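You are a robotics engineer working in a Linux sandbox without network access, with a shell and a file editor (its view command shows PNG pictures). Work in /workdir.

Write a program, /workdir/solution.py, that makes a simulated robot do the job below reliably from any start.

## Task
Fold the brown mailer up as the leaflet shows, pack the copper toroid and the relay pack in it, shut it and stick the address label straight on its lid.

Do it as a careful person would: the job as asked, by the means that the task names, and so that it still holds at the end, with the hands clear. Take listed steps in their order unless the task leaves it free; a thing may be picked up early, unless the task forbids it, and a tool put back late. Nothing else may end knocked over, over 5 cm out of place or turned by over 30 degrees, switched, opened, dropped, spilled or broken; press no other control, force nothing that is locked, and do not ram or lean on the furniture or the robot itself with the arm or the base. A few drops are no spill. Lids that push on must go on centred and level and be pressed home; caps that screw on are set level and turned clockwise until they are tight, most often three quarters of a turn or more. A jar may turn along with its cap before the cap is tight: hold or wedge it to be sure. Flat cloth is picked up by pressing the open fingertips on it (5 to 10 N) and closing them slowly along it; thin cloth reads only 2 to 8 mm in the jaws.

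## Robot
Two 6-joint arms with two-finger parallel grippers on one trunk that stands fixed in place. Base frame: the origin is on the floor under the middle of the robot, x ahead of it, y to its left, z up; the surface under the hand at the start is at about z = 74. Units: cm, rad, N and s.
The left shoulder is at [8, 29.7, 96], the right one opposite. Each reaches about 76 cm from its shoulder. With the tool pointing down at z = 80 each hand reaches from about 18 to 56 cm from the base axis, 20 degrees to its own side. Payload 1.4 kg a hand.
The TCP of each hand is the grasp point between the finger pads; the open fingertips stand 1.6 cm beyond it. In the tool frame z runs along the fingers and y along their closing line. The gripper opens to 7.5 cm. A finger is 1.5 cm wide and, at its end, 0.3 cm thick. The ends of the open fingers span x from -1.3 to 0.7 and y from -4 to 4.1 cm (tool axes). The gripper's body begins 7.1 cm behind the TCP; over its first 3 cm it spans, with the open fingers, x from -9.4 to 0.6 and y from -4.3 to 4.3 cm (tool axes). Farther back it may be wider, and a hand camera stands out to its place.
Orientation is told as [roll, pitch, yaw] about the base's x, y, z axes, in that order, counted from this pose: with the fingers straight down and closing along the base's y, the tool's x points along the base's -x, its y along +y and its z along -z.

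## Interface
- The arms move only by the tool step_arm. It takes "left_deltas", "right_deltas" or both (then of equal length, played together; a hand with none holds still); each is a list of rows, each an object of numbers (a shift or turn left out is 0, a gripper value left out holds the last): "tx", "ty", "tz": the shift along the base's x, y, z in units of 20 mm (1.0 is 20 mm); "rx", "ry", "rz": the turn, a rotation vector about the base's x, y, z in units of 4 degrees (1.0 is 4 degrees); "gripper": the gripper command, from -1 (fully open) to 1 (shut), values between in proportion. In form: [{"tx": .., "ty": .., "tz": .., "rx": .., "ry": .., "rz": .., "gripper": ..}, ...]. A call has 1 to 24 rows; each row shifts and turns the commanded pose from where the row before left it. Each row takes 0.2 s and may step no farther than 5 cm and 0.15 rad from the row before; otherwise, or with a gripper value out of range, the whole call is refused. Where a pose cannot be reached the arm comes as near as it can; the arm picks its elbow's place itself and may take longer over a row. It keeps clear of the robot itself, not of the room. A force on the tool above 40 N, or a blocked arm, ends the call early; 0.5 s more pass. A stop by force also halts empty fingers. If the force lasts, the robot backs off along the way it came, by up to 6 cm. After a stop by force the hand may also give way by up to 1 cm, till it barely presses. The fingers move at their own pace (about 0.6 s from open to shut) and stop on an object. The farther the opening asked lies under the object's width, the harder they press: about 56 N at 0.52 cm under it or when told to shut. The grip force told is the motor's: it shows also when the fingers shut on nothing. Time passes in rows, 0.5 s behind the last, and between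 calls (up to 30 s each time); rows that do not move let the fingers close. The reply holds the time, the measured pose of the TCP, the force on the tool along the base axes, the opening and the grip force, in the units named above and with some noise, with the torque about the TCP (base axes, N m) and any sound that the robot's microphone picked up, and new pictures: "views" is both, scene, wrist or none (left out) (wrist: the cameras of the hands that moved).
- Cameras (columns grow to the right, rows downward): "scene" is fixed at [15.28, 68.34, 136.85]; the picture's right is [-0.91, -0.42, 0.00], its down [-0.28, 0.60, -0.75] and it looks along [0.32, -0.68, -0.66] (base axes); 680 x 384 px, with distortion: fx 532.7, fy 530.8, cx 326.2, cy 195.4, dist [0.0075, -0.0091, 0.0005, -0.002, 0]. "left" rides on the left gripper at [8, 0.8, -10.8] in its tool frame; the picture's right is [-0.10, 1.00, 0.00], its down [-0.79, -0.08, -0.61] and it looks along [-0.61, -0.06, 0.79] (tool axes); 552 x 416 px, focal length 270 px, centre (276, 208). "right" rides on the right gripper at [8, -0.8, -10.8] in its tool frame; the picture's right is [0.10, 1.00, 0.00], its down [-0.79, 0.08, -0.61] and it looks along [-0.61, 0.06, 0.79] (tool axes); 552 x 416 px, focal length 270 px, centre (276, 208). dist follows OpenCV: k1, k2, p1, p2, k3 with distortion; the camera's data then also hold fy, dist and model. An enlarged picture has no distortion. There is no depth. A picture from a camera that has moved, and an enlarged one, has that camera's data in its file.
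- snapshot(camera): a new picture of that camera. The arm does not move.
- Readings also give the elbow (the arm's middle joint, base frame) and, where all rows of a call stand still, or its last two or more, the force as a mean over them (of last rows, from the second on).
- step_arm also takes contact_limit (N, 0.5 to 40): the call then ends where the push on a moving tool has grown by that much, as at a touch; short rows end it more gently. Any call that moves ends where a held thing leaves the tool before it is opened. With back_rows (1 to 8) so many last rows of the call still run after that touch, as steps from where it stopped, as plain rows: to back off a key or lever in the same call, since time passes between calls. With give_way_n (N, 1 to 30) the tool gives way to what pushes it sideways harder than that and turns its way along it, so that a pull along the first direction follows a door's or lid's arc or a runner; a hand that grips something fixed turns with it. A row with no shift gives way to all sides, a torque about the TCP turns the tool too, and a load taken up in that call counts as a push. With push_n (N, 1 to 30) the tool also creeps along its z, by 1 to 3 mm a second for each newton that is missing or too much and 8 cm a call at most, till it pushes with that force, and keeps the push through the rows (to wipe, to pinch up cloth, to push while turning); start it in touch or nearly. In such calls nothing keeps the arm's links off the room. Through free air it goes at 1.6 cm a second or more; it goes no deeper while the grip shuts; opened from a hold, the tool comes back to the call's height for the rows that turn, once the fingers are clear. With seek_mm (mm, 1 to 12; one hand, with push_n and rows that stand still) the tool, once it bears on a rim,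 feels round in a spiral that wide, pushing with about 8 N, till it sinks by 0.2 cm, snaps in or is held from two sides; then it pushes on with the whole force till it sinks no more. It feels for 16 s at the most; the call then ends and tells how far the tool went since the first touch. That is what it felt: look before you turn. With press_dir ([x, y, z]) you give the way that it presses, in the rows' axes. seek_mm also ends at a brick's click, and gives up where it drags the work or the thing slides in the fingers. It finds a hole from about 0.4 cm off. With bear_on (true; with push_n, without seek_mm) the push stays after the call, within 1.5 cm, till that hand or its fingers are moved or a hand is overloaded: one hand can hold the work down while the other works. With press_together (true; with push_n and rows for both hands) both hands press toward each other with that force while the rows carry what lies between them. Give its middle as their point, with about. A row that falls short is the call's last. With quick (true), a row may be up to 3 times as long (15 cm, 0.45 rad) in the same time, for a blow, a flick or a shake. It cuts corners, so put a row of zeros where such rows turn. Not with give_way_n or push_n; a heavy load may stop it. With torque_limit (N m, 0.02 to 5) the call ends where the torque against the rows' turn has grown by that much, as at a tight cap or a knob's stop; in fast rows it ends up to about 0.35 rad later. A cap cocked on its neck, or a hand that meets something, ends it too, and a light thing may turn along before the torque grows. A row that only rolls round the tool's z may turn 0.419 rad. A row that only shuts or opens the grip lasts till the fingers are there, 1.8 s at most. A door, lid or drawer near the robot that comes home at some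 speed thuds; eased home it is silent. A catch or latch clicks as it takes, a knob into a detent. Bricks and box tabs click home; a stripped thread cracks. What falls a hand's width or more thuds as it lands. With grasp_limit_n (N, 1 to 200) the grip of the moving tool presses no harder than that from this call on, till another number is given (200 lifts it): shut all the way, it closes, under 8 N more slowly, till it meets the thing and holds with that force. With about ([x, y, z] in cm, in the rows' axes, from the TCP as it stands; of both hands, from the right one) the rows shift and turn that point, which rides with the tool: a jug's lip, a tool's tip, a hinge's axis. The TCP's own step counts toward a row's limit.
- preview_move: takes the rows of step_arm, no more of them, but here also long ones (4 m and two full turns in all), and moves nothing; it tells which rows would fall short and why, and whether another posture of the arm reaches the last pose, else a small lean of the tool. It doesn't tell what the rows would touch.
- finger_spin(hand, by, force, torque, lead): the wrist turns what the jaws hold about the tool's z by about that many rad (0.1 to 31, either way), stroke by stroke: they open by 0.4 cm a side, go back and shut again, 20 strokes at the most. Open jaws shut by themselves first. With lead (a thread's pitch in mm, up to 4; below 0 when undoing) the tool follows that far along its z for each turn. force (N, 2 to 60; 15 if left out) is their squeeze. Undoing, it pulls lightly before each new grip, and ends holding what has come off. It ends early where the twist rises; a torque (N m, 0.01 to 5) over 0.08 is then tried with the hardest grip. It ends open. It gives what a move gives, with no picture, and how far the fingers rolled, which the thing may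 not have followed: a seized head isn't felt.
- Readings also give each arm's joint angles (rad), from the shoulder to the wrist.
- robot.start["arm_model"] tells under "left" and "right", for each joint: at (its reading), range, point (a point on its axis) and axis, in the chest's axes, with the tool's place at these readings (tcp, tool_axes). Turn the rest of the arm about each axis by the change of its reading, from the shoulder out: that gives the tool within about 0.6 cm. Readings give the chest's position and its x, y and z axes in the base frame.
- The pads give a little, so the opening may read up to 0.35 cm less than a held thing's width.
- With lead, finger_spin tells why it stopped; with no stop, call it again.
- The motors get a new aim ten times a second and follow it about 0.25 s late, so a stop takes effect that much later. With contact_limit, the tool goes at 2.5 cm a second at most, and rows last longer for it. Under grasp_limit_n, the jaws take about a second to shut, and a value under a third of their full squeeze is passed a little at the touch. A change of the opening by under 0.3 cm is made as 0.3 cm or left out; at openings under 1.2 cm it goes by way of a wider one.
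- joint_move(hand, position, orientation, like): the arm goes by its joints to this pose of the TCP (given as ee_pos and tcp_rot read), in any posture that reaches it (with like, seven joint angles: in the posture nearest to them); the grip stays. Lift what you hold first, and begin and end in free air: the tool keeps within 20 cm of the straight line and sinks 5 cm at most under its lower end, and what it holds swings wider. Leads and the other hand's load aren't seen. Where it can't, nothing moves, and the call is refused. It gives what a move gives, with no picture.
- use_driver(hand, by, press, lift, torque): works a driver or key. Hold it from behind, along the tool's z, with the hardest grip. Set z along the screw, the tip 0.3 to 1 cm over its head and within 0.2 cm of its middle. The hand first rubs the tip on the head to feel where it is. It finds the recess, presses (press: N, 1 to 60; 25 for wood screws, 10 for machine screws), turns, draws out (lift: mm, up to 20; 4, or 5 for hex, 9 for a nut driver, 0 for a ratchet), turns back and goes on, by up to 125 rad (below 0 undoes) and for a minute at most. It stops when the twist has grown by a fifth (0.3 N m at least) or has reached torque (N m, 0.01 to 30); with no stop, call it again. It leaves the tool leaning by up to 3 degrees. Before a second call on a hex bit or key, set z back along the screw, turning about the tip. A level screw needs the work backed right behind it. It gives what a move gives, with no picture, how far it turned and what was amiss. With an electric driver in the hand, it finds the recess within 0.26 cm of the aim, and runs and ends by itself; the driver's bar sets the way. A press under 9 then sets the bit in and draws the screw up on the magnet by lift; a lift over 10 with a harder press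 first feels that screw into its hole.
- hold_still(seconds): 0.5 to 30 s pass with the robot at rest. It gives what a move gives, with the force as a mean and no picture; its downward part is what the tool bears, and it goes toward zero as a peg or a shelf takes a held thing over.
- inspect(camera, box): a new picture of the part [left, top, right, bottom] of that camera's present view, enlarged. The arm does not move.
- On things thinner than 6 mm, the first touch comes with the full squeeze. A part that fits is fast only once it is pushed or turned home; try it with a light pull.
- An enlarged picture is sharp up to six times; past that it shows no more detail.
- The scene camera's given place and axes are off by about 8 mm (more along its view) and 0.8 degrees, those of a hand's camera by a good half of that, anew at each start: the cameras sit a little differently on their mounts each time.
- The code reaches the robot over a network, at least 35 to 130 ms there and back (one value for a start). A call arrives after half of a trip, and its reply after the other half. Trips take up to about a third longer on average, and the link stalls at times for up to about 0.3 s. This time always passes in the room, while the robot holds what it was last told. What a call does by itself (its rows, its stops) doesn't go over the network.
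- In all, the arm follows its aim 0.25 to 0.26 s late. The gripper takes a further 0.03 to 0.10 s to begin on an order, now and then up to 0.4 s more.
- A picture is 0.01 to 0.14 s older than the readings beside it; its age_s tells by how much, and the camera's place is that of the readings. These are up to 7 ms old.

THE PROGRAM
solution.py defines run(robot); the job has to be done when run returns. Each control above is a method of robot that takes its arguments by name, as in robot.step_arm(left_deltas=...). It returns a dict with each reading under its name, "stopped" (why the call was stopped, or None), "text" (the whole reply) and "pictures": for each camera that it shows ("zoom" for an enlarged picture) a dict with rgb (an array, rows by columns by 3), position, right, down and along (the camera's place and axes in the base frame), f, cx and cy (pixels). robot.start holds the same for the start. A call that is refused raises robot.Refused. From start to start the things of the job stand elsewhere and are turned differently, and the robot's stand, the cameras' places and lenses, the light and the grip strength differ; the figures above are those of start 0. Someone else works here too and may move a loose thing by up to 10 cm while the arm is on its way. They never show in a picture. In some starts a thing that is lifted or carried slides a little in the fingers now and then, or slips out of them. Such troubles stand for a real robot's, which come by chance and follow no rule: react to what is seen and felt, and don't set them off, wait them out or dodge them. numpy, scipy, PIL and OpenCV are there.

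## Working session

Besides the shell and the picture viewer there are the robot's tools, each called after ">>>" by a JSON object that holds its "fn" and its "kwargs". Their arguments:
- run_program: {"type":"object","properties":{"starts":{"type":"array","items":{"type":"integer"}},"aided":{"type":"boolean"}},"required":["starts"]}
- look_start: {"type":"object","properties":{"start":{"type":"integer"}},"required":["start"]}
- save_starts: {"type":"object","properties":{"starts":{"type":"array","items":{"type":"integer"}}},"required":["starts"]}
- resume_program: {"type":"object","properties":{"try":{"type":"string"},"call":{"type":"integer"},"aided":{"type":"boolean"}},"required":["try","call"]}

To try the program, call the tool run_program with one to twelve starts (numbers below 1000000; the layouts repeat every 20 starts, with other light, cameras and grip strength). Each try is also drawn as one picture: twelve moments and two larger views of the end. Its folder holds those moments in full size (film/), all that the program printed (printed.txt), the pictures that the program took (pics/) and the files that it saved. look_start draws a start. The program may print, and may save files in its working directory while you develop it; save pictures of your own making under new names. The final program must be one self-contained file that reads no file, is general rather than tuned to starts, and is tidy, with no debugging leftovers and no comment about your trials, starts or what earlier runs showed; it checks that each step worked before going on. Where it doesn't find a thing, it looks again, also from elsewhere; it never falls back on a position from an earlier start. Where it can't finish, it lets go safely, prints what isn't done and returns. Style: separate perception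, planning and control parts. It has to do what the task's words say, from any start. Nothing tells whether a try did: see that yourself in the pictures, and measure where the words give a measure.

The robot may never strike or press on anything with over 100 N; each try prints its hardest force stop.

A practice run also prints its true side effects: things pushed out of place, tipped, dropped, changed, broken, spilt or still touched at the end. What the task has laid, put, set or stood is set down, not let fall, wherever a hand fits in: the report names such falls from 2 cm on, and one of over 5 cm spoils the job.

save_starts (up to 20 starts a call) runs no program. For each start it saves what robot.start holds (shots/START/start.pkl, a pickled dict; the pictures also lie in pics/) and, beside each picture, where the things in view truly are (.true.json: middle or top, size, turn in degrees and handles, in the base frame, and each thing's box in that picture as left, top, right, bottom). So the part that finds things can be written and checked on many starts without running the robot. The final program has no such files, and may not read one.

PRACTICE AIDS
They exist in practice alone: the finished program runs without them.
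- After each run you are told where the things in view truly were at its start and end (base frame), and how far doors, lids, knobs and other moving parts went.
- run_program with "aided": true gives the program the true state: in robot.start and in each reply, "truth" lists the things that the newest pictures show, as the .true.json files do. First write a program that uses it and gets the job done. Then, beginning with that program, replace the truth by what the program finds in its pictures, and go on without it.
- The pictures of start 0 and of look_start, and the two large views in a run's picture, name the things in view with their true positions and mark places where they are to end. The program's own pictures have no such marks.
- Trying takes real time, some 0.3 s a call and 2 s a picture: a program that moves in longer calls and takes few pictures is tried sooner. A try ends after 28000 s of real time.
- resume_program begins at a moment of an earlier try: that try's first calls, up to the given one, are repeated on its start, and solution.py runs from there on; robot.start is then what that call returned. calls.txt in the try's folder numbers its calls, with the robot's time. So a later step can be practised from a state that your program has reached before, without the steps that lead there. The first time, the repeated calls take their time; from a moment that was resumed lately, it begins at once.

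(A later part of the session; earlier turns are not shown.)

```bash
cd /workdir; cat src/45_watching.py exp/live.py exp/p1.py build.py
```

```text
# ---------------------------------------------------------------- control: looking

ITEMS = (RELAY, TOROID)


class Watcher:
    """Takes the cameras to where they are needed, and keeps track of where things are."""

    def __init__(self, rig):
        self.rig, self.belief, self.room, self.arms = rig, rig.belief, rig.room, rig.arms
        self.scene = Picture(rig.robot.start["pictures"]["scene"], "scene")
        self.places, self.label, self.locked = {}, None, set()

    @property
    def table(self):
        return self.room.things["table"]

    def note_item(self, item, frame):
        self.places[item], self.room.things[item.name] = frame, item.block(frame)

    def forget_item(self, item):
        self.places.pop(item, None)
        self.room.things.pop(item.name, None)

    def note_label(self, frame):
        self.label, self.room.things["feeder"] = frame, feeder_block(frame)

    def pictures(self, *hands):
        for hand in hands:
            self.belief.hand_moved(hand)
        return [self.rig.picture(hand) for hand in hands]

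    def close_up(self, source, points):
        """An enlarged picture of the part of a camera's view that holds these points, or None if they are outside it."""
        view = self.scene if source == "scene" else self.rig.wrap_picture(self.rig.robot.start["pictures"][source], source)
        self.belief.place_camera(view)
        pixels = view.project(points)
        half = view.size / 2 * np.clip((np.ptp(pixels, axis=0) / view.size).max(), 0.17, 1)
        middle = (pixels.min(0) + pixels.max(0)) / 2
        if np.any(np.abs(middle - view.size / 2) > view.size / 2):
            return None
        middle = np.clip(middle, half, view.size - half)
        return self.rig.picture(source, np.r_[middle - half, middle + half])

    def tour(self, shift):
        """Pictures of the whole table from both hands."""
        pictures = []
        for poses in survey_poses(shift):
            self.rig.travel(dict.fromkeys(HANDS, 0), **poses)
            pictures += self.pictures(*HANDS)
        return pictures

    def on_table(self, point):
        return self.table.edge < point[0] < 80 and abs(point[1]) < 55

    def find_mounts(self):
        """Learns where each camera sits on its hand from the fingertips, as two close-ups with different grounds show them."""
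        seen = {hand: [] for hand in HANDS}
        for poses in itertools.chain(survey_poses(4), survey_poses(0), [{hand: rest_pose(hand) for hand in HANDS}]):
            self.rig.travel(dict.fromkeys(seen, OPEN), **poses)
            for hand in list(seen):
                arm = self.arms[hand]
                mount = find_fingertips(self.rig.picture(hand, [156, 115, 396, 245]), arm.mount) if arm.opening > OPEN - 0.1 else None
                if mount is not None and any(gap(mount, other)[0] < 0.12 for other in seen[hand]):
                    arm.mount = mount
                    del seen[hand]
                elif mount is not None:
                    seen[hand].append(mount)
            if not seen:
                break

    def survey(self):
        """Finds the flat blank, the table's bounds, the items and the label."""
        for shift in (0, 4, 2, 6):
            self.belief.forget()
            self.room.things.clear()
            seen = self.tour(shift)
            pictures = [self.rig.picture("scene")] + seen
            if not fit_blank(self.belief, pictures):
                continue
            self.room.things["table"] = Table(seen, self.belief.box)
            label, frames = find_label(seen, self.table.edge), [item.find(pictures, self.on_table) for item in ITEMS]
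            if any(frame is None for frame in frames + [label]) or any(out_of_place(self.belief, [picture], self.table) for picture in seen):
                continue
            self.note_label(label)
            for item, frame in zip(ITEMS, frames):
                self.note_item(item, frame)
            self.table.clear(np.min([thing.distance(TABLE_GRID) for thing in self.room.without("table").things.values()], 0) < 3)
            return
        raise Trouble("the things of the job were not all found")

    def calibrate(self):
        """Learns the arms' errors from varied views of the flat blank."""
        middle = np.clip(self.belief.box[:3, 3], [34, -8, TABLE_Z], [42, 8, TABLE_Z])
        for hand in HANDS:
            for tool in calibration_poses(self.room, hand, middle):
                self.visit(hand, tool)
                self.look(hand)

    def look(self, *hands):
        """Refines the mailer's pose from where these hands are."""
        pictures, before = self.pictures(*hands), self.belief.copy()
        fit_mailer(self.belief, pictures)
        if out_of_place(self.belief, pictures, self.table):
            self.belief.take_over(before)
            raise Trouble("the mailer is not where it was")

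    def overview(self):
        """Pictures of the whole mailer: from both hands, and from the scene camera if it has it in view."""
        self.rig.travel(dict.fromkeys(HANDS, 0), **vantages(self.room, self.belief.box, self.belief.angles))
        points = apply(self.belief.box, mailer_points(self.belief.angles))
        scene = self.close_up("scene", np.vstack([points + 5 * way for way in (X, -X, Y, -Y, Z)]))
        return self.pictures(*HANDS) + ([] if scene is None else [scene])

    def observe(self, hinges=()):
        """Measures the mailer anew, when these of its hinges may have come to any angle."""
        free = [name for name in HINGES if name not in self.locked]
        self.belief.loosen([self.belief.hinge(name) for name in free], rad(1.5))
        self.belief.nudged(0.15, 0.7)
        pictures, before = self.overview(), self.belief.copy()
        reassess(self.belief, pictures, [name for name in free if name in hinges])
        for search in ([], free, free):
            if not out_of_place(self.belief, pictures[:2], self.table):
                break
            self.belief.take_over(before)
            self.belief.nudged(1, 4)
            relocate(self.belief, pictures[:2])
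            pictures = self.overview() if gap(self.belief.box, before.box)[0] > 2 else pictures
            reassess(self.belief, pictures, [name for name in free if name in hinges or name in search])
        for item, place in list(self.places.items()):
            frame = item.find(pictures, lambda point: np.linalg.norm(point - place[:3, 3]) < 13)
            if frame is not None and gap(frame, place)[0] > 2:
                self.note_item(item, frame)

    def sight_item(self, item, hand):
        """Whether a hand's camera shows an item near its noted place; notes the new one."""
        place = self.places[item][:3, 3]
        frame = item.find(self.pictures(hand), lambda point: np.linalg.norm(point - place) < 13)
        if frame is not None:
            self.note_item(item, frame)
        return frame is not None

    def search_item(self, item):
        """Looks all over the table for an item."""
        self.forget_item(item)
        for shift in (0, 4):
            frame = item.find(self.tour(shift) + [self.rig.picture("scene")], self.on_table)
            if frame is not None:
                return self.note_item(item, frame)
        raise Trouble(f"the {item.name} was not found")

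    def vantage(self, hand, frame, bearings, elevations, distances):
        """A pose from which a hand sees a frame's origin; the bearings count from its x."""
        card = apply(self.belief.box, mailer_points(self.belief.angles))
        return vantage(self.room, hand, frame[:3, 3], yaw_of(frame) + rad(np.array(bearings)), elevations, distances, card)

    def visit(self, hand, tool):
        self.rig.travel({hand: 0}, **{hand: tool, OTHER[hand]: rest_pose(OTHER[hand])})

    def over_lid(self, hand):
        return self.vantage(hand, self.belief.box @ LABEL_PLACE, 90 - SIDES[hand] * vec(90, 105, 75, 120, 140), (50, 42, 58), (26, 30))

    def contents(self):
        """The items that are seen to lie in the open mailer."""
        self.visit("left", self.vantage("left", self.belief.box, (-110, -90, -130, -150, 180), (72, 66, 60), (30, 27)))
        picture, = self.pictures("left")
        return [item for item in ITEMS if item.lies_in(picture, self.belief.box)]

    def label_on_lid(self):
        self.visit("left", self.over_lid("left"))
        self.look("left")
        label = self.sight_label("left", self.belief.box @ LABEL_PLACE)
        if label is None:
            raise Trouble("the label is not on the lid")
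        return label

    def sight_label(self, hand, frame, ranging=False):
        """The label's pose as a hand's camera shows it near a frame, or None."""
        picture = self.close_up(hand, apply(frame, 2 * LABEL_HALF * np.array([X, -X, Y, -Y])))
        found, share = (None, 0) if picture is None else fit_label(picture, frame, ranging)
        return found if share > 0.6 else None

    def find_label_again(self):
        """Measures the label on its feeder from nearby; if it is not there, looks all over the table."""
        for shift in (None, 0, 4):
            label = self.label if shift is None else find_label(self.tour(shift), self.table.edge)
            if label is not None:
                self.note_label(label)
                self.visit("right", self.vantage("right", label, (-90, -65, -115, -40, -140, 0, 180), (55, 65, 45), (25, 29)))
                label = self.sight_label("right", label)
                if label is not None:
                    return self.note_label(label)
        raise Trouble("the label was not found")
import pickle,time,os,traceback
np.set_printoptions(precision=2,suppress=True,linewidth=200)
AL=lambda n:n.replace(' wall top',' top').replace(' lid wing',' wing').replace(' wall','').replace(' flap','')
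AB=lambda n:''.join(w[0] for w in n.replace('wing','g').split()) if ' ' in n else n
FR=lambda f:None if f is None else np.r_[f[:2,3],deg(yaw_of(f))].round(1)
T0=time.time()
class Spy:
    def __init__(s,robot,n=0): s.r=robot; s.n=n; s.start=robot.start; s.Refused=robot.Refused; s.truth={}; s.fresh={}; s.t=0; s.eat(robot.start)
    def eat(s,r):
        s.fresh.update({t['name'].replace('brown mailer ',''):t for t in (r.get('truth') or [])}); s.truth.update(s.fresh); s.t=r.get('time',s.t)
    def __getattr__(s,name):
        def f(**k):
            s.n+=1; r=getattr(s.r,name)(**k)
            if name not in('snapshot','inspect'): s.fresh={}
            s.eat(r)
            if 'left_ee_pos' in r and name!='snapshot':
                open('log.txt','a').write('%d %.1f %s '%(s.n,r['time'],''.join(h[0]+str(len(k[h+'_deltas'])) for h in HANDS if h+'_deltas' in k) or name)+' | '.join('%s w%.2f f%s'%(r[h+'_ee_pos'],r[h+'_grip_width'],r[h+'_wrist_force']) for h in HANDS)+'\n')
            for l in r['text'].split('\n'):
                if name not in('inspect','snapshot') and l.strip() and not l.startswith(('time','left_','right_','chest','truth','picture','stops so far','left joints','right joints')): print('   [%d] %s'%(s.n,l[:110]))
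            return r
        return f
def overlay(belief,p,name,polys=()):
    im=cv2.cvtColor(p.rgb,cv2.COLOR_RGB2BGR).copy(); poses=Model(belief.box,belief.angles).poses
    for c in [apply(t,c[3]) for t,c in zip(poses,PANELS.values())]+list(polys):
        cv2.polylines(im,[np.clip(p.project(c)*16,-1e5,1e5).astype('i4')],True,(0,255,0),1,cv2.LINE_AA,4)
    cv2.imwrite(name+'.jpg',im)
def compare(w,tag):
    fr=w.rig.robot.fresh; T={AL(n):t['now'] for n,t in fr.items() if 'now' in t}; m=fr.get('brown mailer'); A=w.belief.angles; b=FR(w.belief.box)
    s='  %s[%d] box %s'%(tag,w.rig.robot.n,b)
    if m: s+=' err %s%s'%(np.r_[b[:2]-m['centre'][:2],(b[2]-m['yaw']+180)%360-180].round(1),' TILT %s'%m['tilt'] if m['tilt'] else '')
    if T: s+=' '+' '.join('%s=%d/%d%s'%(AB(n),T[n],deg(A[n]),'!!'*int(abs(T[n]-deg(A[n]))>5)) for n in HINGES if n in T and (abs(T[n]-deg(A[n]))>2.5 or (tag=='obs' and abs(T[n])>3 and n not in w.locked)))
    else: s+=' '+' '.join('%s=%d'%(AB(n),deg(A[n])) for n in HINGES if tag=='obs' and abs(A[n])>.05 and n not in w.locked)
    print(s,flush=True)
def keep(w,pics,before,tag,**more):
    n=w.rig.robot.n
    pickle.dump(dict(pics=[{k:v for k,v in p.__dict__.items() if k not in('smooth','warmth','colours')} for p in pics],mean=before.mean,cov=before.cov,truth=dict(w.rig.robot.fresh),**more),open('k%03d_%s.pkl'%(n,tag),'wb'))
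    for p in pics: overlay(w.belief,p,'s%03d_%s_%s'%(n,tag,p.source))
def hook(cls,name):
    def deco(f):
        old=getattr(cls,name); setattr(cls,name,lambda s,*a,**k:f(old,s,*a,**k))
    return deco
PICS=[]; PEEK=set()
@hook(Rig,'picture')
def _(old,s,*a):
    p=old(s,*a); PICS.append(p); return p
@hook(Watcher,'look')
def _(old,s,*hands):
    PICS.clear(); b=s.belief.copy()
    try: old(s,*hands)
    finally: compare(s,'look'); keep(s,PICS,b,'look')
@hook(Watcher,'observe')
def _(old,s,hinges=()):
    PICS.clear(); b=s.belief.copy(); old(s,hinges); compare(s,'obs'); keep(s,PICS,b,'obs',hinges=hinges,locked=set(s.locked))
@hook(Watcher,'survey')
def _(old,s):
    PICS.clear()
    try: old(s)
    finally: keep(s,PICS,s.belief,'survey')
    compare(s,'survey'); print('   edge',s.table.edge,'label',FR(s.label),[(i.name,FR(f)) for i,f in s.places.items()])
@hook(Watcher,'sight_item')
def _(old,s,item,hand):
    PICS.clear(); r=old(s,item,hand); t=s.rig.robot.fresh.get(item.name,{}); print('  item',item.name,r,FR(s.places[item]),t.get('centre'),t.get('yaw')); keep(s,PICS,s.belief,'item'); return r
@hook(Watcher,'contents')
def _(old,s):
    PICS.clear(); r=old(s); fr=s.rig.robot.fresh; print('  contents',[i.name for i in r],[(apply(inv(s.belief.box),fr[i.name]['centre']),fr[i.name]['tilt']) for i in ITEMS if i.name in fr]); keep(s,PICS,s.belief,'contents'); return r
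@hook(Watcher,'sight_label')
def _(old,s,hand,frame,ranging=False):
    PICS.clear(); r=old(s,hand,frame,ranging); t=s.rig.robot.fresh.get('address label',{})
    print('  label',hand,None if r is None else np.r_[r[:3,3],deg(yaw_of(r))],t.get('centre'),t.get('yaw'),t.get('tilt')); keep(s,PICS,s.belief,'label',frame=frame)
    for p in PICS: overlay(s.belief,p,'s%03d_label_%s'%(s.rig.robot.n,p.source),[apply(frame if r is None else r,LABEL_HALF*np.array([[1,1,0],[1,-1,0],[-1,-1,0],[-1,1,0]]))])
    return r
def snap(w,tag):
    p=w.close_up('scene',apply(w.belief.box,np.array([(u,v,z) for u in(-16,16) for v in(-9,12) for z in(0,12)])))
    if p is not None: cv2.imwrite('s%03d_%s.jpg'%(w.rig.robot.n,tag.replace(' ','_')),p.rgb[...,::-1])
    return ' '.join('%s=%d'%(AB(AL(n)),t['now']) for n,t in w.rig.robot.fresh.items() if 'now' in t and abs(t['now'])>3 and AL(n) not in w.locked)
def note(s,tag,hand,**v):
    a=s.arms[hand]; B=inv(s.belief.box); r=s.rig.reply
    print('     %s[%d] %s tip %s w %.2f f %s'%(tag,s.rig.robot.n,hand[0],apply(B@a.tool,FINGERTIP).round(1),a.opening,r[hand+'_wrist_force']),' '.join('%s %s'%(k,np.round(x,1)) for k,x in v.items()),snap(s.watcher,tag) if tag in PEEK else '',flush=True)
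Bench.note=note
@hook(Bench,'back_off')
def _(old,s):
    print('     trouble:',snap(s.watcher,'trouble'),[l.name for l in traceback.extract_tb(__import__('sys').exc_info()[2])][1:]); old(s)
@hook(Job,'move')
def _(old,s,goal):
    print('  move',FR(s.belief.box),'->',FR(goal)); old(s,goal)
def save(job,name):
    rig,w=job.rig,job.watcher
    pickle.dump(dict(n=rig.robot.n,start={k:v for k,v in rig.robot.start.items()},mean=job.belief.mean,cov=job.belief.cov,reply={k:v for k,v in rig.reply.items() if k!='pictures'},
      arms={h:{k:v for k,v in a.__dict__.items() if k not in('belief','kinematics')} for h,a in rig.arms.items()},table=w.table.__dict__,places={i.name:f for i,f in w.places.items()},label=w.label,locked=w.locked,
      job={k:v for k,v in job.__dict__.items() if k not in('rig','belief','room','watcher','bench','handling')}),open(name,'wb'))
def restore(robot,path):
    st=pickle.load(open(path,'rb')); spy=Spy(robot,st['n']); spy.start=st['start']; job=Job(spy); w=job.watcher
    job.belief.mean,job.belief.cov=st['mean'],st['cov']; job.rig.reply=st['reply']; job.__dict__.update(st['job'])
    for h,a in job.rig.arms.items(): a.__dict__.update(st['arms'][h])
    tb=Table.__new__(Table); tb.__dict__.update(st['table']); job.room.things['table']=tb; w.note_label(st['label']); w.locked=st['locked']
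    for i in ITEMS:
        if i.name in st['places']: w.note_item(i,st['places'][i.name])
    return job
STOP=[]
@hook(Job,'next_task')
def _(old,s):
    t=old(s); save(s,'cp%03d.pkl'%s.rig.robot.n); print('TASK',t and t[0],'call',s.rig.robot.n,'t %.0f'%s.rig.robot.t,'real %.0f cpu %.0f'%(time.time()-T0,time.process_time()),flush=True)
    return None if t and t[0] in STOP else t
real_run=run
def run(robot): real_run(Spy(robot))
def resume(robot,tr,n,retry=True):
    job=restore(robot,'/workdir/runs/%s/cp%03d.pkl'%(tr,n))
    try: job.work(); print('DONE')
    except Trouble as t: print('Not done:',t); job.bench.back_off()
    job.rig.travel(**{h:rest_pose(h) for h in HANDS})
PEEK|={'curled','pushed','pressed','led'}
import sys,glob
parts=[open(f).read() for f in sorted(glob.glob('src/*.py'))]
parts+=[open(f).read() for f in sys.argv[1:]]
open('solution.py','w').write('\n\n'.join(p.strip('\n')+'\n' for p in parts))
compile(open('solution.py').read(),'solution.py','exec')
```

```bash
cd /workdir; cat src/35_strokes.py src/37_places.py
```

```text
# ---------------------------------------------------------------- planning: strokes, in the mailer's frame

OPEN = 7.5
CREASE_MOMENT = 0.7  # N cm, for each cm of crease
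PRESS = 20.0  # N: with which a hand holds the blank down
FACE_SLOPE = rad(8)  # of the fingers' outer faces


class Step:
    """One row's aim for one hand: the tool's pose, the opening, and a force to push with at a point of the tool."""

    def __init__(self, target, width=None, force=None, at=(0, 0, TIP)):
        self.target, self.width, self.force, self.at = target, width, force, at

    def within(self, frame):
        return Step(frame @ self.target, self.width, None if self.force is None else frame[:3, :3] @ self.force, self.at)


def raised(tool, height):
    return pose(height * Z) @ tool


class Edge:
    """A spot on the outer edge of a panel that lies on the table, and the arc on which it rises."""

    def __init__(self, name, spot):
        _, point, self.axis, _ = PANELS[name]
        self.name, self.out = name, np.cross(Z, self.axis)
        self.moment = CREASE_MOMENT * np.ptp(PANELS[name][3] @ self.axis)
        self.length = (vec(*spot, 0) - point) @ self.out
        self.hinge = vec(*spot, CARD / 2) - self.length * self.out

    def direction(self, angle):
        return self.out * math.cos(angle) + Z * math.sin(angle)


class Pinch:
    """Raises a flat panel with one hand: one open finger stands on its parent, the other is shut on its edge,
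    and the hand rolls over the standing finger."""

    PRESS = 23.0

    def __init__(self, edge, hand, side, slant, roll):
        self.edge, self.hand, self.roll = edge, hand, rad(roll)
        upright = aimed(Z + side * math.tan(rad(slant)), side)
        outer, self.middle = np.sign(upright[:, 1] @ edge.out) * Y, vec(0.45 * np.sign(slant), 0, TIP)
        self.catching, self.standing = self.middle + 3.73 * outer, self.middle - 3.8 * outer
        self.axes = rot(-edge.axis * (CARD + 0.03) / OPEN) @ upright
        self.stroke = [Step(raised(self.start(0), 2.5))] + self.rolling(self.start(0), np.linspace(0, self.roll, 3), self.PRESS)

    def start(self, angle, tilt=0.0):
        """The tool's pose with both fingertips down, for a panel that stands at this angle."""
        spot = self.edge.hinge * [1, 1, 0] + self.edge.out * (self.edge.length * math.cos(angle) + 0.3)
        level = placed(self.axes, spot, self.catching)
        return turn_about(apply(level, self.middle), self.edge.axis * tilt) @ level

    def rolling(self, start, rolls, press):
        return [Step(turn_about(apply(start, self.standing), self.edge.axis * roll) @ start, 0, -Z * press, self.standing)
                for roll in rolls]

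    def fits(self, room, frame, card):
        return room.allows(self.hand, [step.within(frame) for step in self.stroke], card)


class Press:
    """Holds the mailer down with the shut fingertips."""

    def __init__(self, axes, point, force=PRESS, width=0.0, touched=()):
        lowest = tip_corner(axes, -Z) * [1, abs(axes[2, 1]) > 0.05, 1]
        self.tool, self.force, self.width, self.touched = placed(axes, point, lowest), -Z * force, width, touched
        self.approach = raised(self.tool, 2)

    def taking(self):
        return [Step(raised(self.tool, 1))] + touch_down(self.tool, -self.force[2])

    def loosening(self):
        return []

    def leaving(self):
        return [Step(self.tool, force=-Z * press) for press in (5, 0)] + [Step(raised(self.tool, z)) for z in (0.5, 1.5, 3)]


def presses(hand, points, frame, height=CARD, force=PRESS, touched=()):
    """Ways for one hand to press on one of these points, the more upright ones first."""
    side = frame[:3, :3].T @ Y * -SIDES[hand]
    near = frame[:3, :3].T @ -X
    leans = [(15, 15), (25, 0), (25, 25), (5, 30), (25, -15), (38, 0), (35, 25), (15, 40), (38, -20), (48, 0), (45, 30),
             (54, 0), (54, 25)]
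    axes = [aimed(Z + side * math.tan(rad(out)) + near * math.tan(rad(back)),
                  near * math.cos(rad(turn)) + side * math.sin(rad(turn))) for out, back in leans for turn in (45, 0, 90)]
    return [Press(a, vec(*point, height), force, 0.0, touched) for point in points for a in axes]


class Grip:
    """Holds the mailer by the faces of a panel."""

    width = 5.0

    def __init__(self, tool, touched, first, force=5, reach_in=5.0):
        """`first` is the pose in which the panel is taken."""
        self.tool, self.touched, self.first, self.force, self.reach_in = tool, touched, first, -Z * force, reach_in
        self.approach = self.first @ pose(-reach_in * Z)

    def taking(self):
        return ([Step(blend(self.approach, self.first, share)) for share in (0.2, 0.5, 0.76, 1, 1)]
                + [Step(self.first, 0)] * 4 + self.setting())

    def setting(self):
        return [Step(blend(self.first, self.tool, share), force=self.force) for share in np.linspace(0.2, 1, 5)]

    def loosening(self):
        return [Step(self.tool, 0, self.force * 0.3)] + [Step(self.tool, self.width)] * 2

    def leaving(self):
        return [Step(self.tool @ pose(-Z * self.reach_in * k)) for k in (0.2, 0.6, 1)]


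class FrontGrip(Grip):
    """Holds the mailer by its front wall, and sets that wall upright."""

    def __init__(self, hand, angles, along, slant, height=2.8, width=5.0):
        side, self.width = SIDES[hand] * X, width
        flat = placed(aimed(-Y + side * math.tan(rad(slant)), side), vec(0, -HALF_WIDTH - height, CARD / 2) + along * side, (0, 0, TIP))
        upright, first = (panel_poses({"front": wall})["front"] @ flat for wall in (rad(89), angles["front"]))
        super().__init__(upright, ("front",), first, 9)

    def lifting(self, tilts):
        """Steps that tilt the mailer about its back edge by so many degrees."""
        return [Step(tilted(rad(tilt)) @ self.tool) for tilt in tilts]


def front_grips(hand, angles):
    return [FrontGrip(hand, angles, along, slant) for slant in (28, 38) for along in (4.4, 3.2)]


class Fold:
    """Folds a raised panel right over with the flat of the shut fingers while the other hand holds the blank."""

    DEPTH = 1.4

    def __init__(self, edge, hand, side, slant, lean, anchors):
        """The fingers slant to one side, and lean outward, by so many degrees."""
        self.edge, self.hand, self.anchors, self.hold = edge, hand, anchors, None
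        self.axes = aimed(Z + edge.out * math.tan(rad(lean)) + side * math.tan(rad(slant)), side)
        self.face = rad(90 - lean) + FACE_SLOPE
        self.corner = tip_corner(self.axes, -edge.out - Z)
        self.stroke = [Step(self.tool(a, self.DEPTH, beyond)) for a, beyond in zip(rad([25, 65, 110, 178]), (1, 0, 0, 0))]

    def tool(self, angle, depth=0.0, beyond=0.0):
        """The tool's pose with the panel's edge lying on the finger, `depth` above its tip."""
        edge = self.edge
        tip = (edge.hinge + edge.length * edge.direction(angle) - depth * edge.direction(max(angle, self.face))
               - CARD / 2 * edge.direction(angle + math.pi / 2))
        return placed(self.axes, tip + beyond * edge.out, self.corner)

    def fits(self, room, frame, card):
        """Whether both hands have room with the mailer in this frame; chooses the holding hand's pose."""
        if not room.allows(self.hand, [step.within(frame) for step in self.stroke], card):
            return False
        holder, name = OTHER[self.hand], self.edge.name
        swept = [{name: angle} for angle in rad([45, 70, 90, 110, 135, 160])]
        self.hold = choose_hold(room, holder, frame, presses(holder, self.anchors, frame), self.stroke, swept)
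        return self.hold is not None


class Carry:
    """Slides the mailer by a grip on its front wall."""

    def __init__(self, hand, grip, start, goal):
        self.hand, self.grip, self.start, self.goal = hand, grip, start, goal

    def fits(self, room, angles):
        for share in (0, 0.5, 1):
            frame = blend(self.start, self.goal, share)
            stroke = [Step(frame @ tool, self.grip.width) for tool in (self.grip.approach, self.grip.first)]
            if not room.allows(self.hand, stroke, standing_card(frame, [angles], self.grip.touched)):
                return False
        return True


def plan_carry(room, start, goal, angles):
    for hand in HANDS:
        for grip in front_grips(hand, angles):
            if Carry(hand, grip, start, goal).fits(room, angles):
                return Carry(hand, grip, start, goal)
    raise Trouble("no room to slide the mailer")


class Together:
    """Strokes of several kinds that must all have room; of each kind the first that has is chosen."""

    def __init__(self, *kinds):
        self.kinds, self.chosen = kinds, []

    def fits(self, room, frame, card):
        found = (next((way for way in ways if way.fits(room, frame, card)), None) for ways in self.kinds)
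        self.chosen = list(itertools.takewhile(bool, found))
        return len(self.chosen) == len(self.kinds)


def pinches(name, hands=HANDS):
    """The ways to raise the flat front wall, or the flat back wall by an ear, the preferred ones first."""
    along, out = (3.5, -10.2) if name == "front" else (9.9, 9.87)
    return [Pinch(Edge(name, (along * SIDES[hand], out)), hand, SIDES[hand] * X, slant, roll)
            for roll in (33, 26) for slant in (0, 8, 15) for hand in hands]


def front_folds():
    """The ways to fold the raised front wall over."""
    return [Fold(Edge("front", (5.5 * s, -10.2)), hand, s * X, slant, lean, [(-2 * s, 2.6), (-4 * s, 2.6)])
            for lean in (0, -10) for slant in (12, 22, 30) for hand, s in SIDES.items()]


def touch_down(tool, press, at=(0, 0, TIP)):
    """Steps that bring the fingertips down on a spot and press."""
    return [Step(raised(tool, z)) for z in (0.5, 0.15)] + [Step(tool, force=-Z * press * k, at=at) for k in (0.3, 0.65, 1, 1)]
# ---------------------------------------------------------------- planning: where the mailer should lie

BEST_PLACE = level(37.5, 0, rad(-92))


def fitting(room, frame, ways, angles, name):
    """The first of these ways to work on a panel for which there is room with the mailer in this frame, or None."""
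    card = standing_card(frame, [angles], family(name))
    return next((way for way in ways if way.fits(room, frame, card)), None)


def mailer_room(room, frames, angles):
    """For each frame, how far the mailer stays from the things around it, from the robot, and from toppling off the table."""
    shape = mailer_points(angles)
    shape = shape[np.unique(np.rint(shape / 2.2), axis=0, return_index=True)[1]]
    shape = np.vstack([shape[::3], Model(np.eye(4), angles).points[::3]])
    gaps = []
    for part in np.array_split(np.asarray(frames), len(frames) // 1000 + 1):
        points = shape @ np.swapaxes(part[:, :3, :3], 1, 2) + part[:, None, :3, 3]
        limits = [thing.distance(points) for thing in room.things.values()] + [points[..., 0] - 10.5]
        limits.append(np.where(shape[:, 2] > 1.2, room.BEAM.distance(points), np.inf))
        gaps.append(np.minimum(np.min(limits, (0, 2)), part[:, 0, 3] + 3.5 * part[:, 0, 1] - room.things["table"].edge - 5))
    return np.concatenate(gaps)


def awkwardness(frame, wanted):
    shift = np.abs(frame[:2, 3] - wanted[:2, 3])
    return shift @ [1, 0.12] + 0.3 * deg(abs(wrap(yaw_of(frame) - yaw_of(wanted))))


def best_frame(room, wanted, angles, suits):
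    """The frame nearest to the wanted one in which the mailer has room and which suits the next job, also if it is
    missed a little; or None."""
    frames = sorted((level(wanted[0, 3] + x, y, yaw_of(wanted) + rad(turn)) for x in np.arange(-9, 7.6, 1.5)
                     for y in wanted[1, 3] + np.arange(-21, 22, 3) for turn in (0, -4, 4, -9, 9, -16, 16, -25, 25, -35, 35)),
                    key=lambda frame: awkwardness(frame, wanted))
    front = 11.5 if angles["front"] < rad(55) else 6
    frames = [frame for frame, spare in zip(frames, mailer_room(room, frames, angles))
              if spare > 0.7 and min(apply(frame, vec(u, -front, 0))[0] for u in (-4, 4)) > room.things["table"].edge]
    fallback = None
    for frame in filter(suits, frames[:200]):
        if all(suits(frame @ level(0, 0.6 * way, rad(2 * way), 0)) for way in (-1, 1)):
            return frame
        fallback = frame if fallback is None else fallback
    return fallback


def frames_between(start, goal):
    count = max(1, math.ceil(max(np.array(gap(start, goal)) / [1.2, rad(4)])))
    return [blend(start, goal, share) for share in np.linspace(0, 1, count + 1)]


def plan_slide(room, start, goal, angles):
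    """Frames, closely spaced, through which the mailer can slide from one to another."""
    direct = frames_between(start, goal)
    spare = mailer_room(room, direct, angles)
    if spare.min() > min(spare[0], spare[-1], 1.5) - 0.25:
        return direct
    axes = np.arange(16, 54, 1.5), np.arange(-26, 27, 2.0), rad(np.arange(0, 360, 10))
    states = np.stack(np.meshgrid(*axes, indexing="ij"), -1)
    index = np.arange(states.size // 3).reshape(states.shape[:3])
    frames = np.array([level(*state) for state in states.reshape(-1, 3)])
    toll = 1 + 12 * np.maximum(0, 2 - mailer_room(room, frames, angles)) ** 2
    toll[np.r_[index[[0, -1]].ravel(), index[:, [0, -1]].ravel()]] = 1e6
    links = [(index.ravel(), np.roll(index, step, (0, 1, 2)).ravel(), np.linalg.norm(np.multiply(step, [1.5, 2, 2.6])))
             for step in itertools.product((-1, 0, 1), repeat=3) if any(step)]
    first, second, costs = (np.concatenate(parts) for parts in zip(*[(a, b, length * (toll[a] + toll[b])) for a, b, length in links]))
    nearest = lambda frame: np.argmin(np.linalg.norm(frames[:, :2] - frame[:2], axis=(1, 2)) + 1e-5 * toll
                                      + 20 * np.linalg.norm(frames[:, :2, 0] - frame[:2, 0], axis=1))
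    before = dijkstra(csr_matrix((costs, (first, second))), indices=nearest(goal), return_predecessors=True)[1]
    nodes = [nearest(start)]
    while before[nodes[-1]] >= 0:
        nodes.append(before[nodes[-1]])
    corners = [start] + list(frames[nodes[1:-1]]) + [goal]
    spare, path, here = mailer_room(room, corners, angles), [start], 0
    while here < len(corners) - 1:
        there = next((k for k in range(len(corners) - 1, here + 1, -1)
                      if mailer_room(room, frames_between(corners[here], corners[k]), angles).min()
                      > min(spare[here:k + 1].min(), 1.5) - 0.25), here + 1)
        path, here = path + frames_between(corners[here], corners[there])[1:], there
    return path


class Slide:
    """Slides the mailer along as much of a path as one hand can, with its open fingertips pressed on the card."""

    PRESS = 11.0

    def __init__(self, room, path, angles):
        shut = angles["lid"] > rad(80)
        spots = [(0, 0)] if shut else [(0, 0), (0, 3.5), (0, 7.3), (0, 14.5), (-5, 0), (5, 0), (-11.5, 0), (11.5, 0), (0, -6)]
        lying = lambda tips: all(abs(v) < 3.8 if shut else lies_flat((u, v), angles) for u, v, _ in tips)
        tips = vec(0, 4.2, TIP) * vec(1, 1, 1, 1, -1, 1).reshape(2, 3)
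        holds = [placed(aimed(Z + side * math.tan(rad(lean)), side), vec(*spot, CARD + HEIGHT * shut), (0.3 * (lean > 0), 0, TIP))
                 for spot in spots for side in map(heading, rad(np.arange(0, 360, 30))) for lean in (0, 10)]
        holds = np.array([hold for hold in holds if lying(apply(hold, tips))])
        tools = np.array(path)[None] @ holds[:, None]
        card = standing_card(path[0], [angles], PANEL_NAMES if shut else ())
        best = (0, None, None, 0)
        for hand in HANDS:
            postures = room.postures(hand, tools, OPEN)
            spare = np.minimum(room.leeway(hand, postures), tools[..., 0, 3] - room.things["table"].edge - 4.5)
            spare[:, 0] = np.minimum(spare[:, 0], room.leeway(hand, room.postures(hand, raised(tools[:, 0], 4), OPEN), card))
            spare[:, 1:][np.abs(np.diff(postures.q, axis=1)).max(-1) > 1] = 0
            spare = np.minimum.accumulate(spare, 1)
            reached = np.sum(spare > 1.2, 1)
            merit = (reached + 0.4 * np.minimum(spare[np.arange(len(holds)), reached - 1], 3)
                     - 0.05 * np.linalg.norm(holds[:, :2, 3] - [0, 2], axis=1) + 0.5 * (holds[:, 2, 2] < -0.999)) * (reached > 1)
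            best = max(best, (merit.max(), hand, holds[merit.argmax()], reached[merit.argmax()]), key=lambda choice: choice[0])
        _, self.hand, self.hold, reached = best
        if self.hand is None:
            raise Trouble("no room to slide the mailer")
        self.path = path[:reached]


def vantage(room, hand, target, bearings, elevations, distances, card):
    """The first pose with room for the hand from which its camera sees a point clear of the fingers."""
    lens = vec(8, 0, -10.8)
    tools = [placed(aimed(side * math.cos(rad(up + 16)) + Z * math.sin(rad(up + 16)), side),
                    target + distance * (side * math.cos(rad(up)) + Z * math.sin(rad(up))), lens)
             for side in map(heading, bearings) for distance in distances for up in elevations]
    spare = room.leeway(hand, room.postures(hand, tools, OPEN), card)
    return tools[np.argmax(np.minimum(spare, 1.5))]


def vantages(room, box, angles):
    """Poses from which both hands see the whole mailer."""
    points = apply(box, mailer_points(angles))
    middle = (points.min(0) + points.max(0)) / 2 * [1, 1, 0] + Z * (TABLE_Z + 4)
    for turn in (0, 15, 30):
        tools = {hand: vantage(room, hand, middle, -side * rad(np.array([125, 110, 140, 95, 75]) - turn), (42, 36, 48), (38, 34), points)
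                 for hand, side in SIDES.items()}
        left, right = (room.postures(hand, tools[hand]) for hand in HANDS)
        if clearance(left.centres, right.centres, left.radii) > ARM_GAP + 2:
            return tools
    return {hand: rest_pose(hand, 100) for hand in HANDS}


def survey_poses(shift):
    """Poses of both hands that between them show the whole table."""
    for x, y, z, turn, lean in ((25, 27, 101, -20, 0), (25, 27, 101, 22, 0), (38, 24, 99, -5, 28)):
        yield {hand: pose((x + shift, -side * (y - shift), z - shift / 2), rot(Z * rad(-side * turn)) @ rot(-Y * rad(lean)) @ TOOL_DOWN) for hand, side in SIDES.items()}


def calibration_poses(room, hand, middle):
    """Varied poses from which a hand sees the flat blank."""
    side = SIDES[hand]
    tools = [pose(middle + [x, side * y, z], rot(Z * rad(side * turn)) @ rot(Y * rad(pitch)) @ rot(X * rad(side * roll)) @ TOOL_DOWN)
             for x, y, z, turn, pitch, roll in ((5, -10, 14, 0, 0, 0), (3, -4, 10, 50, -25, 0), (0, 0, 10, -20, -25, 20),
                                                (0, -4, 9, 30, 0, -25), (3, -9, 8, 80, -10, 0), (3, 0, 8, 0, -20, 0))]
    return [tool for tool, spare in zip(tools, room.leeway(hand, room.postures(hand, tools, OPEN))) if spare > 1]
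```

```bash
cd /workdir; cat src/10_mailer.py; python3 an35.py 2>&1 | cut -c1-260 | head -40; cat sub.py
```

```text
# ---------------------------------------------------------------- the mailer's shape
# Its frame: origin under the middle of the base, x to the right, y to the back, z up.

CARD = 0.15
HALF_LENGTH, HALF_WIDTH, HEIGHT = 8.83, 4.55, 5.62
SIDES = {"left": -1, "right": 1}


def _mirrored(half):
    return half + [(-u, v) for u, v in reversed(half)]


def _panels():
    """name: (parent, point on the hinge, hinge axis, outline when flat)."""
    notch = [(1.1 * math.cos(a), -10.2 + 1.1 * math.sin(a)) for a in rad([0, 25, 50, 77])]
    tuck = [(5.07 + 2.2 * math.cos(a), 21.82 + 2.2 * math.sin(a)) for a in rad([0, 22.5, 45, 67.5, 90])]
    panels = {
        "base": (None, (0, 0), X, _mirrored([(8.83, -4.55), (8.83, 4.55)])),
        "front": ("base", (0, -4.55), -X, _mirrored(notch[::-1] + [(8.6, -10.2), (8.6, -4.55)])),
        "back": ("base", (0, 4.55), X, _mirrored([(8.6, 4.55), (8.6, 10.17)])),
        "lid": ("back", (0, 10.17), X, _mirrored([(7.8, 10.17), (7.8, 18.98)])),
        "tuck": ("lid", (0, 18.88), X, _mirrored([(7.27, 18.88)] + tuck)),
    }
    ear = [(8.5, 4.9), (12.25, 4.9), (12.66, 5.3), (12.66, 8.39), (10.2, 9.85), (8.5, 9.97)]
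    wing = [(7.7, 10.45), (8.6, 10.6), (9.6, 11.08), (10.64, 11.92), (11.6, 13.0), (12.44, 14.2), (12.44, 16.62),
            (7.7, 18.42)]
    for side, s in SIDES.items():
        def add(name, parent, outline, hinge):
            points = [(s * u, v) for u, v in outline]
            panels[side + " " + name] = (parent, (s * hinge, 0), -s * Y, points[::s])
        add("outer", "base", [(8.83, -4.72), (14.52, -4.72), (14.52, 4.72), (8.83, 4.72)], 8.83)
        add("top", side + " outer", [(14.44, -4.3), (15.11, -4.3), (15.11, 4.3), (14.44, 4.3)], 14.44)
        add("inner", side + " top", [(15.11, -4.28), (20.58, -4.02), (20.58, 4.02), (15.11, 4.28)], 15.11)
        add("back ear", "back", ear, 8.5)
        add("front ear", "front", [(u, -v) for u, v in reversed(ear)], 8.5)
        add("wing", "lid", wing, 7.7)
    return {name: (parent, vec(*hinge, CARD / 2), axis, np.array([(u, v, CARD / 2) for u, v in outline]))
            for name, (parent, hinge, axis, outline) in panels.items()}


PANELS = _panels()
PANEL_NAMES = list(PANELS)
HINGES = PANEL_NAMES[1:]


def tilted(angle):
    """The mailer's pose when it is tilted about its back edge."""
    return turn_about(HALF_WIDTH * Y, -angle * X)


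def panel_poses(angles):
    """For each panel, the transform from the flat blank to its place at these hinge angles and this tilt."""
    poses = {"base": tilted(angles.get("tilt", 0.0))}
    for name in HINGES:
        parent, point, axis, _ = PANELS[name]
        angle = angles.get(name, 0.0)
        poses[name] = poses[parent] @ turn_about(point, axis * angle) if angle else poses[parent]
    return poses


def family(name):
    """A panel and all that hang on it."""
    return [name] + [member for child in HINGES if PANELS[child][0] == name for member in family(child)]


def _scatter(outline, spacing=0.8):
    edge = [a + (b - a) * share for a, b in zip(outline, np.roll(outline, -1, 0))
            for share in np.arange(0, 1, spacing / np.linalg.norm(b - a))]
    low, high = outline.min(0), outline.max(0)
    grid = np.array([(u, v, low[2]) for u in np.arange(low[0], high[0], spacing) for v in np.arange(low[1], high[1], spacing)])
    return np.vstack([edge, grid[inside_polygon(outline, grid)]])


PANEL_POINTS = {name: _scatter(panel[3]) for name, panel in PANELS.items()}


def mailer_points(angles, names=PANEL_NAMES):
    """Points all over the named panels at these hinge angles."""
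    poses = panel_poses(angles)
    return np.vstack([apply(poses[name], PANEL_POINTS[name]) for name in names])


def lies_flat(spot, angles):
    """Whether this spot of the blank still lies on the table."""
    poses, point = panel_poses(angles), vec(*spot, CARD / 2)[None]
    return any(inside_polygon(PANELS[name][3], point)[0] and apply(poses[name], point)[0, 2] < 0.6 for name in PANELS)


def slope(angles, name):
    """How far a panel has turned from the table."""
    return 0.0 if name == "base" else angles[name] + slope(angles, PANELS[name][0])
{'front': 92, 'back': 89, 'lid': 1, 'tuck': 1, 'left outer': 90, 'left top': 90, 'left inner': 90, 'left back ear': 89, 'left front ear': 89, 'left wing': 0, 'right outer': 88, 'right top': 89, 'right inner': 89, 'right back ear': 89, 'right front ear': 89, 'r
relay pack left 180.0 -0.9702957262759966
    False {'card': -1.9, 'ball': 80, 'at': [0.4, 3.3, 20.7]} {'card': 1.5, 'ball': 46, 'at': [-6.7, 2.3, 17.1]}
    False {'card': -0.4, 'ball': 80, 'at': [0.4, 1.7, 21.0]} {'ball': 46, 'at': [-6.7, 1.0, 17.3]}
    False {'card': -0.5, 'ball': 12, 'at': [-2.9, -4.4, 5.1]} {'ball': 1, 'at': [-5.6, -4.7, 8.9]}
relay pack left 180.0 -0.913545457642601
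    False {'card': -1.7, 'ball': 80, 'at': [-3.2, 3.4, 21.0]} {'card': 1.5, 'ball': 44, 'at': [-6.7, 2.2, 17.5]}
    False {'card': -0.5, 'ball': 17, 'at': [-5.2, -4.4, 6.1]} {'ball': 1, 'at': [-7.0, -4.0, 8.6]}
    False {'card': -0.4, 'ball': 12, 'at': [-3.7, -4.5, 5.1]} {'ball': 1, 'at': [-7.0, -4.6, 8.5]}
relay pack left 180.0 -0.8386705679454239
    False {'card': -1.8, 'ball': 80, 'at': [-6.3, 3.5, 20.8]} {'ball': 47, 'at': [-4.8, 2.1, 19.8]}
    False {'card': -0.7, 'ball': 17, 'at': [-6.0, -4.3, 5.8]} {'ball': 1, 'at': [-8.1, -3.9, 8.0]}
    False {'card': -0.5, 'ball': 17, 'at': [-6.0, -4.8, 5.7]} {'ball': 1, 'at': [-8.1, -4.5, 7.9]}
copper toroid left 180.0 -0.9702957262759966
    False {'card': -1.0, 'ball': 80, 'at': [7.4, 2.9, 20.8]} {'card': 1.3, 'ball': 46, 'at': [-0.2, 2.5, 17.1]}
    False {'card': -0.4, 'ball': 10, 'at': [6.1, -4.3, 5.8]} {'ball': 46, 'at': [-0.2, 1.2, 17.3]}
    False {'card': -0.4, 'ball': 12, 'at': [3.6, -4.6, 5.0]} {'ball': 1, 'at': [0.9, -4.9, 8.9]}
copper toroid left 150.0 -0.9702957262759966
    False {'card': -1.0, 'ball': 80, 'at': [7.4, 2.9, 20.8]} {'card': 1.3, 'ball': 46, 'at': [-0.2, 2.5, 17.1]}
    False {'card': -0.4, 'ball': 10, 'at': [6.1, -4.3, 5.8]} {'ball': 46, 'at': [-0.2, 1.2, 17.3]}
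    False {'card': -0.4, 'ball': 12, 'at': [3.6, -4.6, 5.0]} {'ball': 1, 'at': [0.9, -4.9, 8.9]}
copper toroid left -150.0 -0.9702957262759966
    False {'card': -1.0, 'ball': 80, 'at': [7.4, 2.9, 20.8]} {'card': 1.3, 'ball': 46, 'at': [-0.2, 2.5, 17.1]}
    False {'card': -0.4, 'ball': 10, 'at': [6.1, -4.3, 5.8]} {'ball': 46, 'at': [-0.2, 1.2, 17.3]}
    False {'card': -0.4, 'ball': 12, 'at': [3.6, -4.6, 5.0]} {'ball': 1, 'at': [0.9, -4.9, 8.9]}
copper toroid left 119.99999999999999 -0.9702957262759966
    False {'card': -1.0, 'ball': 80, 'at': [7.4, 2.9, 20.8]} {'card': 1.3, 'ball': 46, 'at': [-0.2, 2.5, 17.1]}
    False {'card': -0.4, 'ball': 10, 'at': [6.1, -4.3, 5.8]} {'ball': 46, 'at': [-0.2, 1.2, 17.3]}
    False {'card': -0.4, 'ball': 12, 'at': [3.6, -4.6, 5.0]} {'ball': 1, 'at': [0.9, -4.9, 8.9]}
copper toroid left -120.00000000000004 -0.9702957262759966
    False {'card': -1.0, 'ball': 80, 'at': [7.4, 2.9, 20.8]} {'card': 1.3, 'ball': 46, 'at': [-0.2, 2.5, 17.1]}
    False {'card': -0.4, 'ball': 10, 'at': [6.1, -4.3, 5.8]} {'ball': 46, 'at': [-0.2, 1.2, 17.3]}
    False {'card': -0.4, 'ball': 12, 'at': [3.6, -4.6, 5.0]} {'ball': 1, 'at': [0.9, -4.9, 8.9]}
copper toroid left 180.0 -0.913545457642601
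    False {'card': -1.2, 'ball': 80, 'at': [3.9, 2.9, 21.2]} {'card': 1.2, 'ball': 46, 'at': [-2.8, 2.5, 16.3]}
    False {'card': -0.5, 'ball': 17, 'at': [1.3, -4.6, 6.1]} {'ball': 46, 'at': [-2.8, 1.3, 16.6]}
    False {'card': -0.3, 'ball': 12, 'at': [2.8, -4.6, 5.1]} {'ball': 1, 'at': [-0.5, -4.8, 8.4]}
def sub(f,a,b,n=1):
    s=open(f).read(); assert a in s,(f,a); open(f,'w').write(s.replace(a,b) if n==0 else s.replace(a,b,n))
def between(f,a,b,new):
    s=open(f).read(); i=s.index(a); j=s.index(b,i) if b else len(s); open(f,'w').write(s[:i]+new+s[j:])
```

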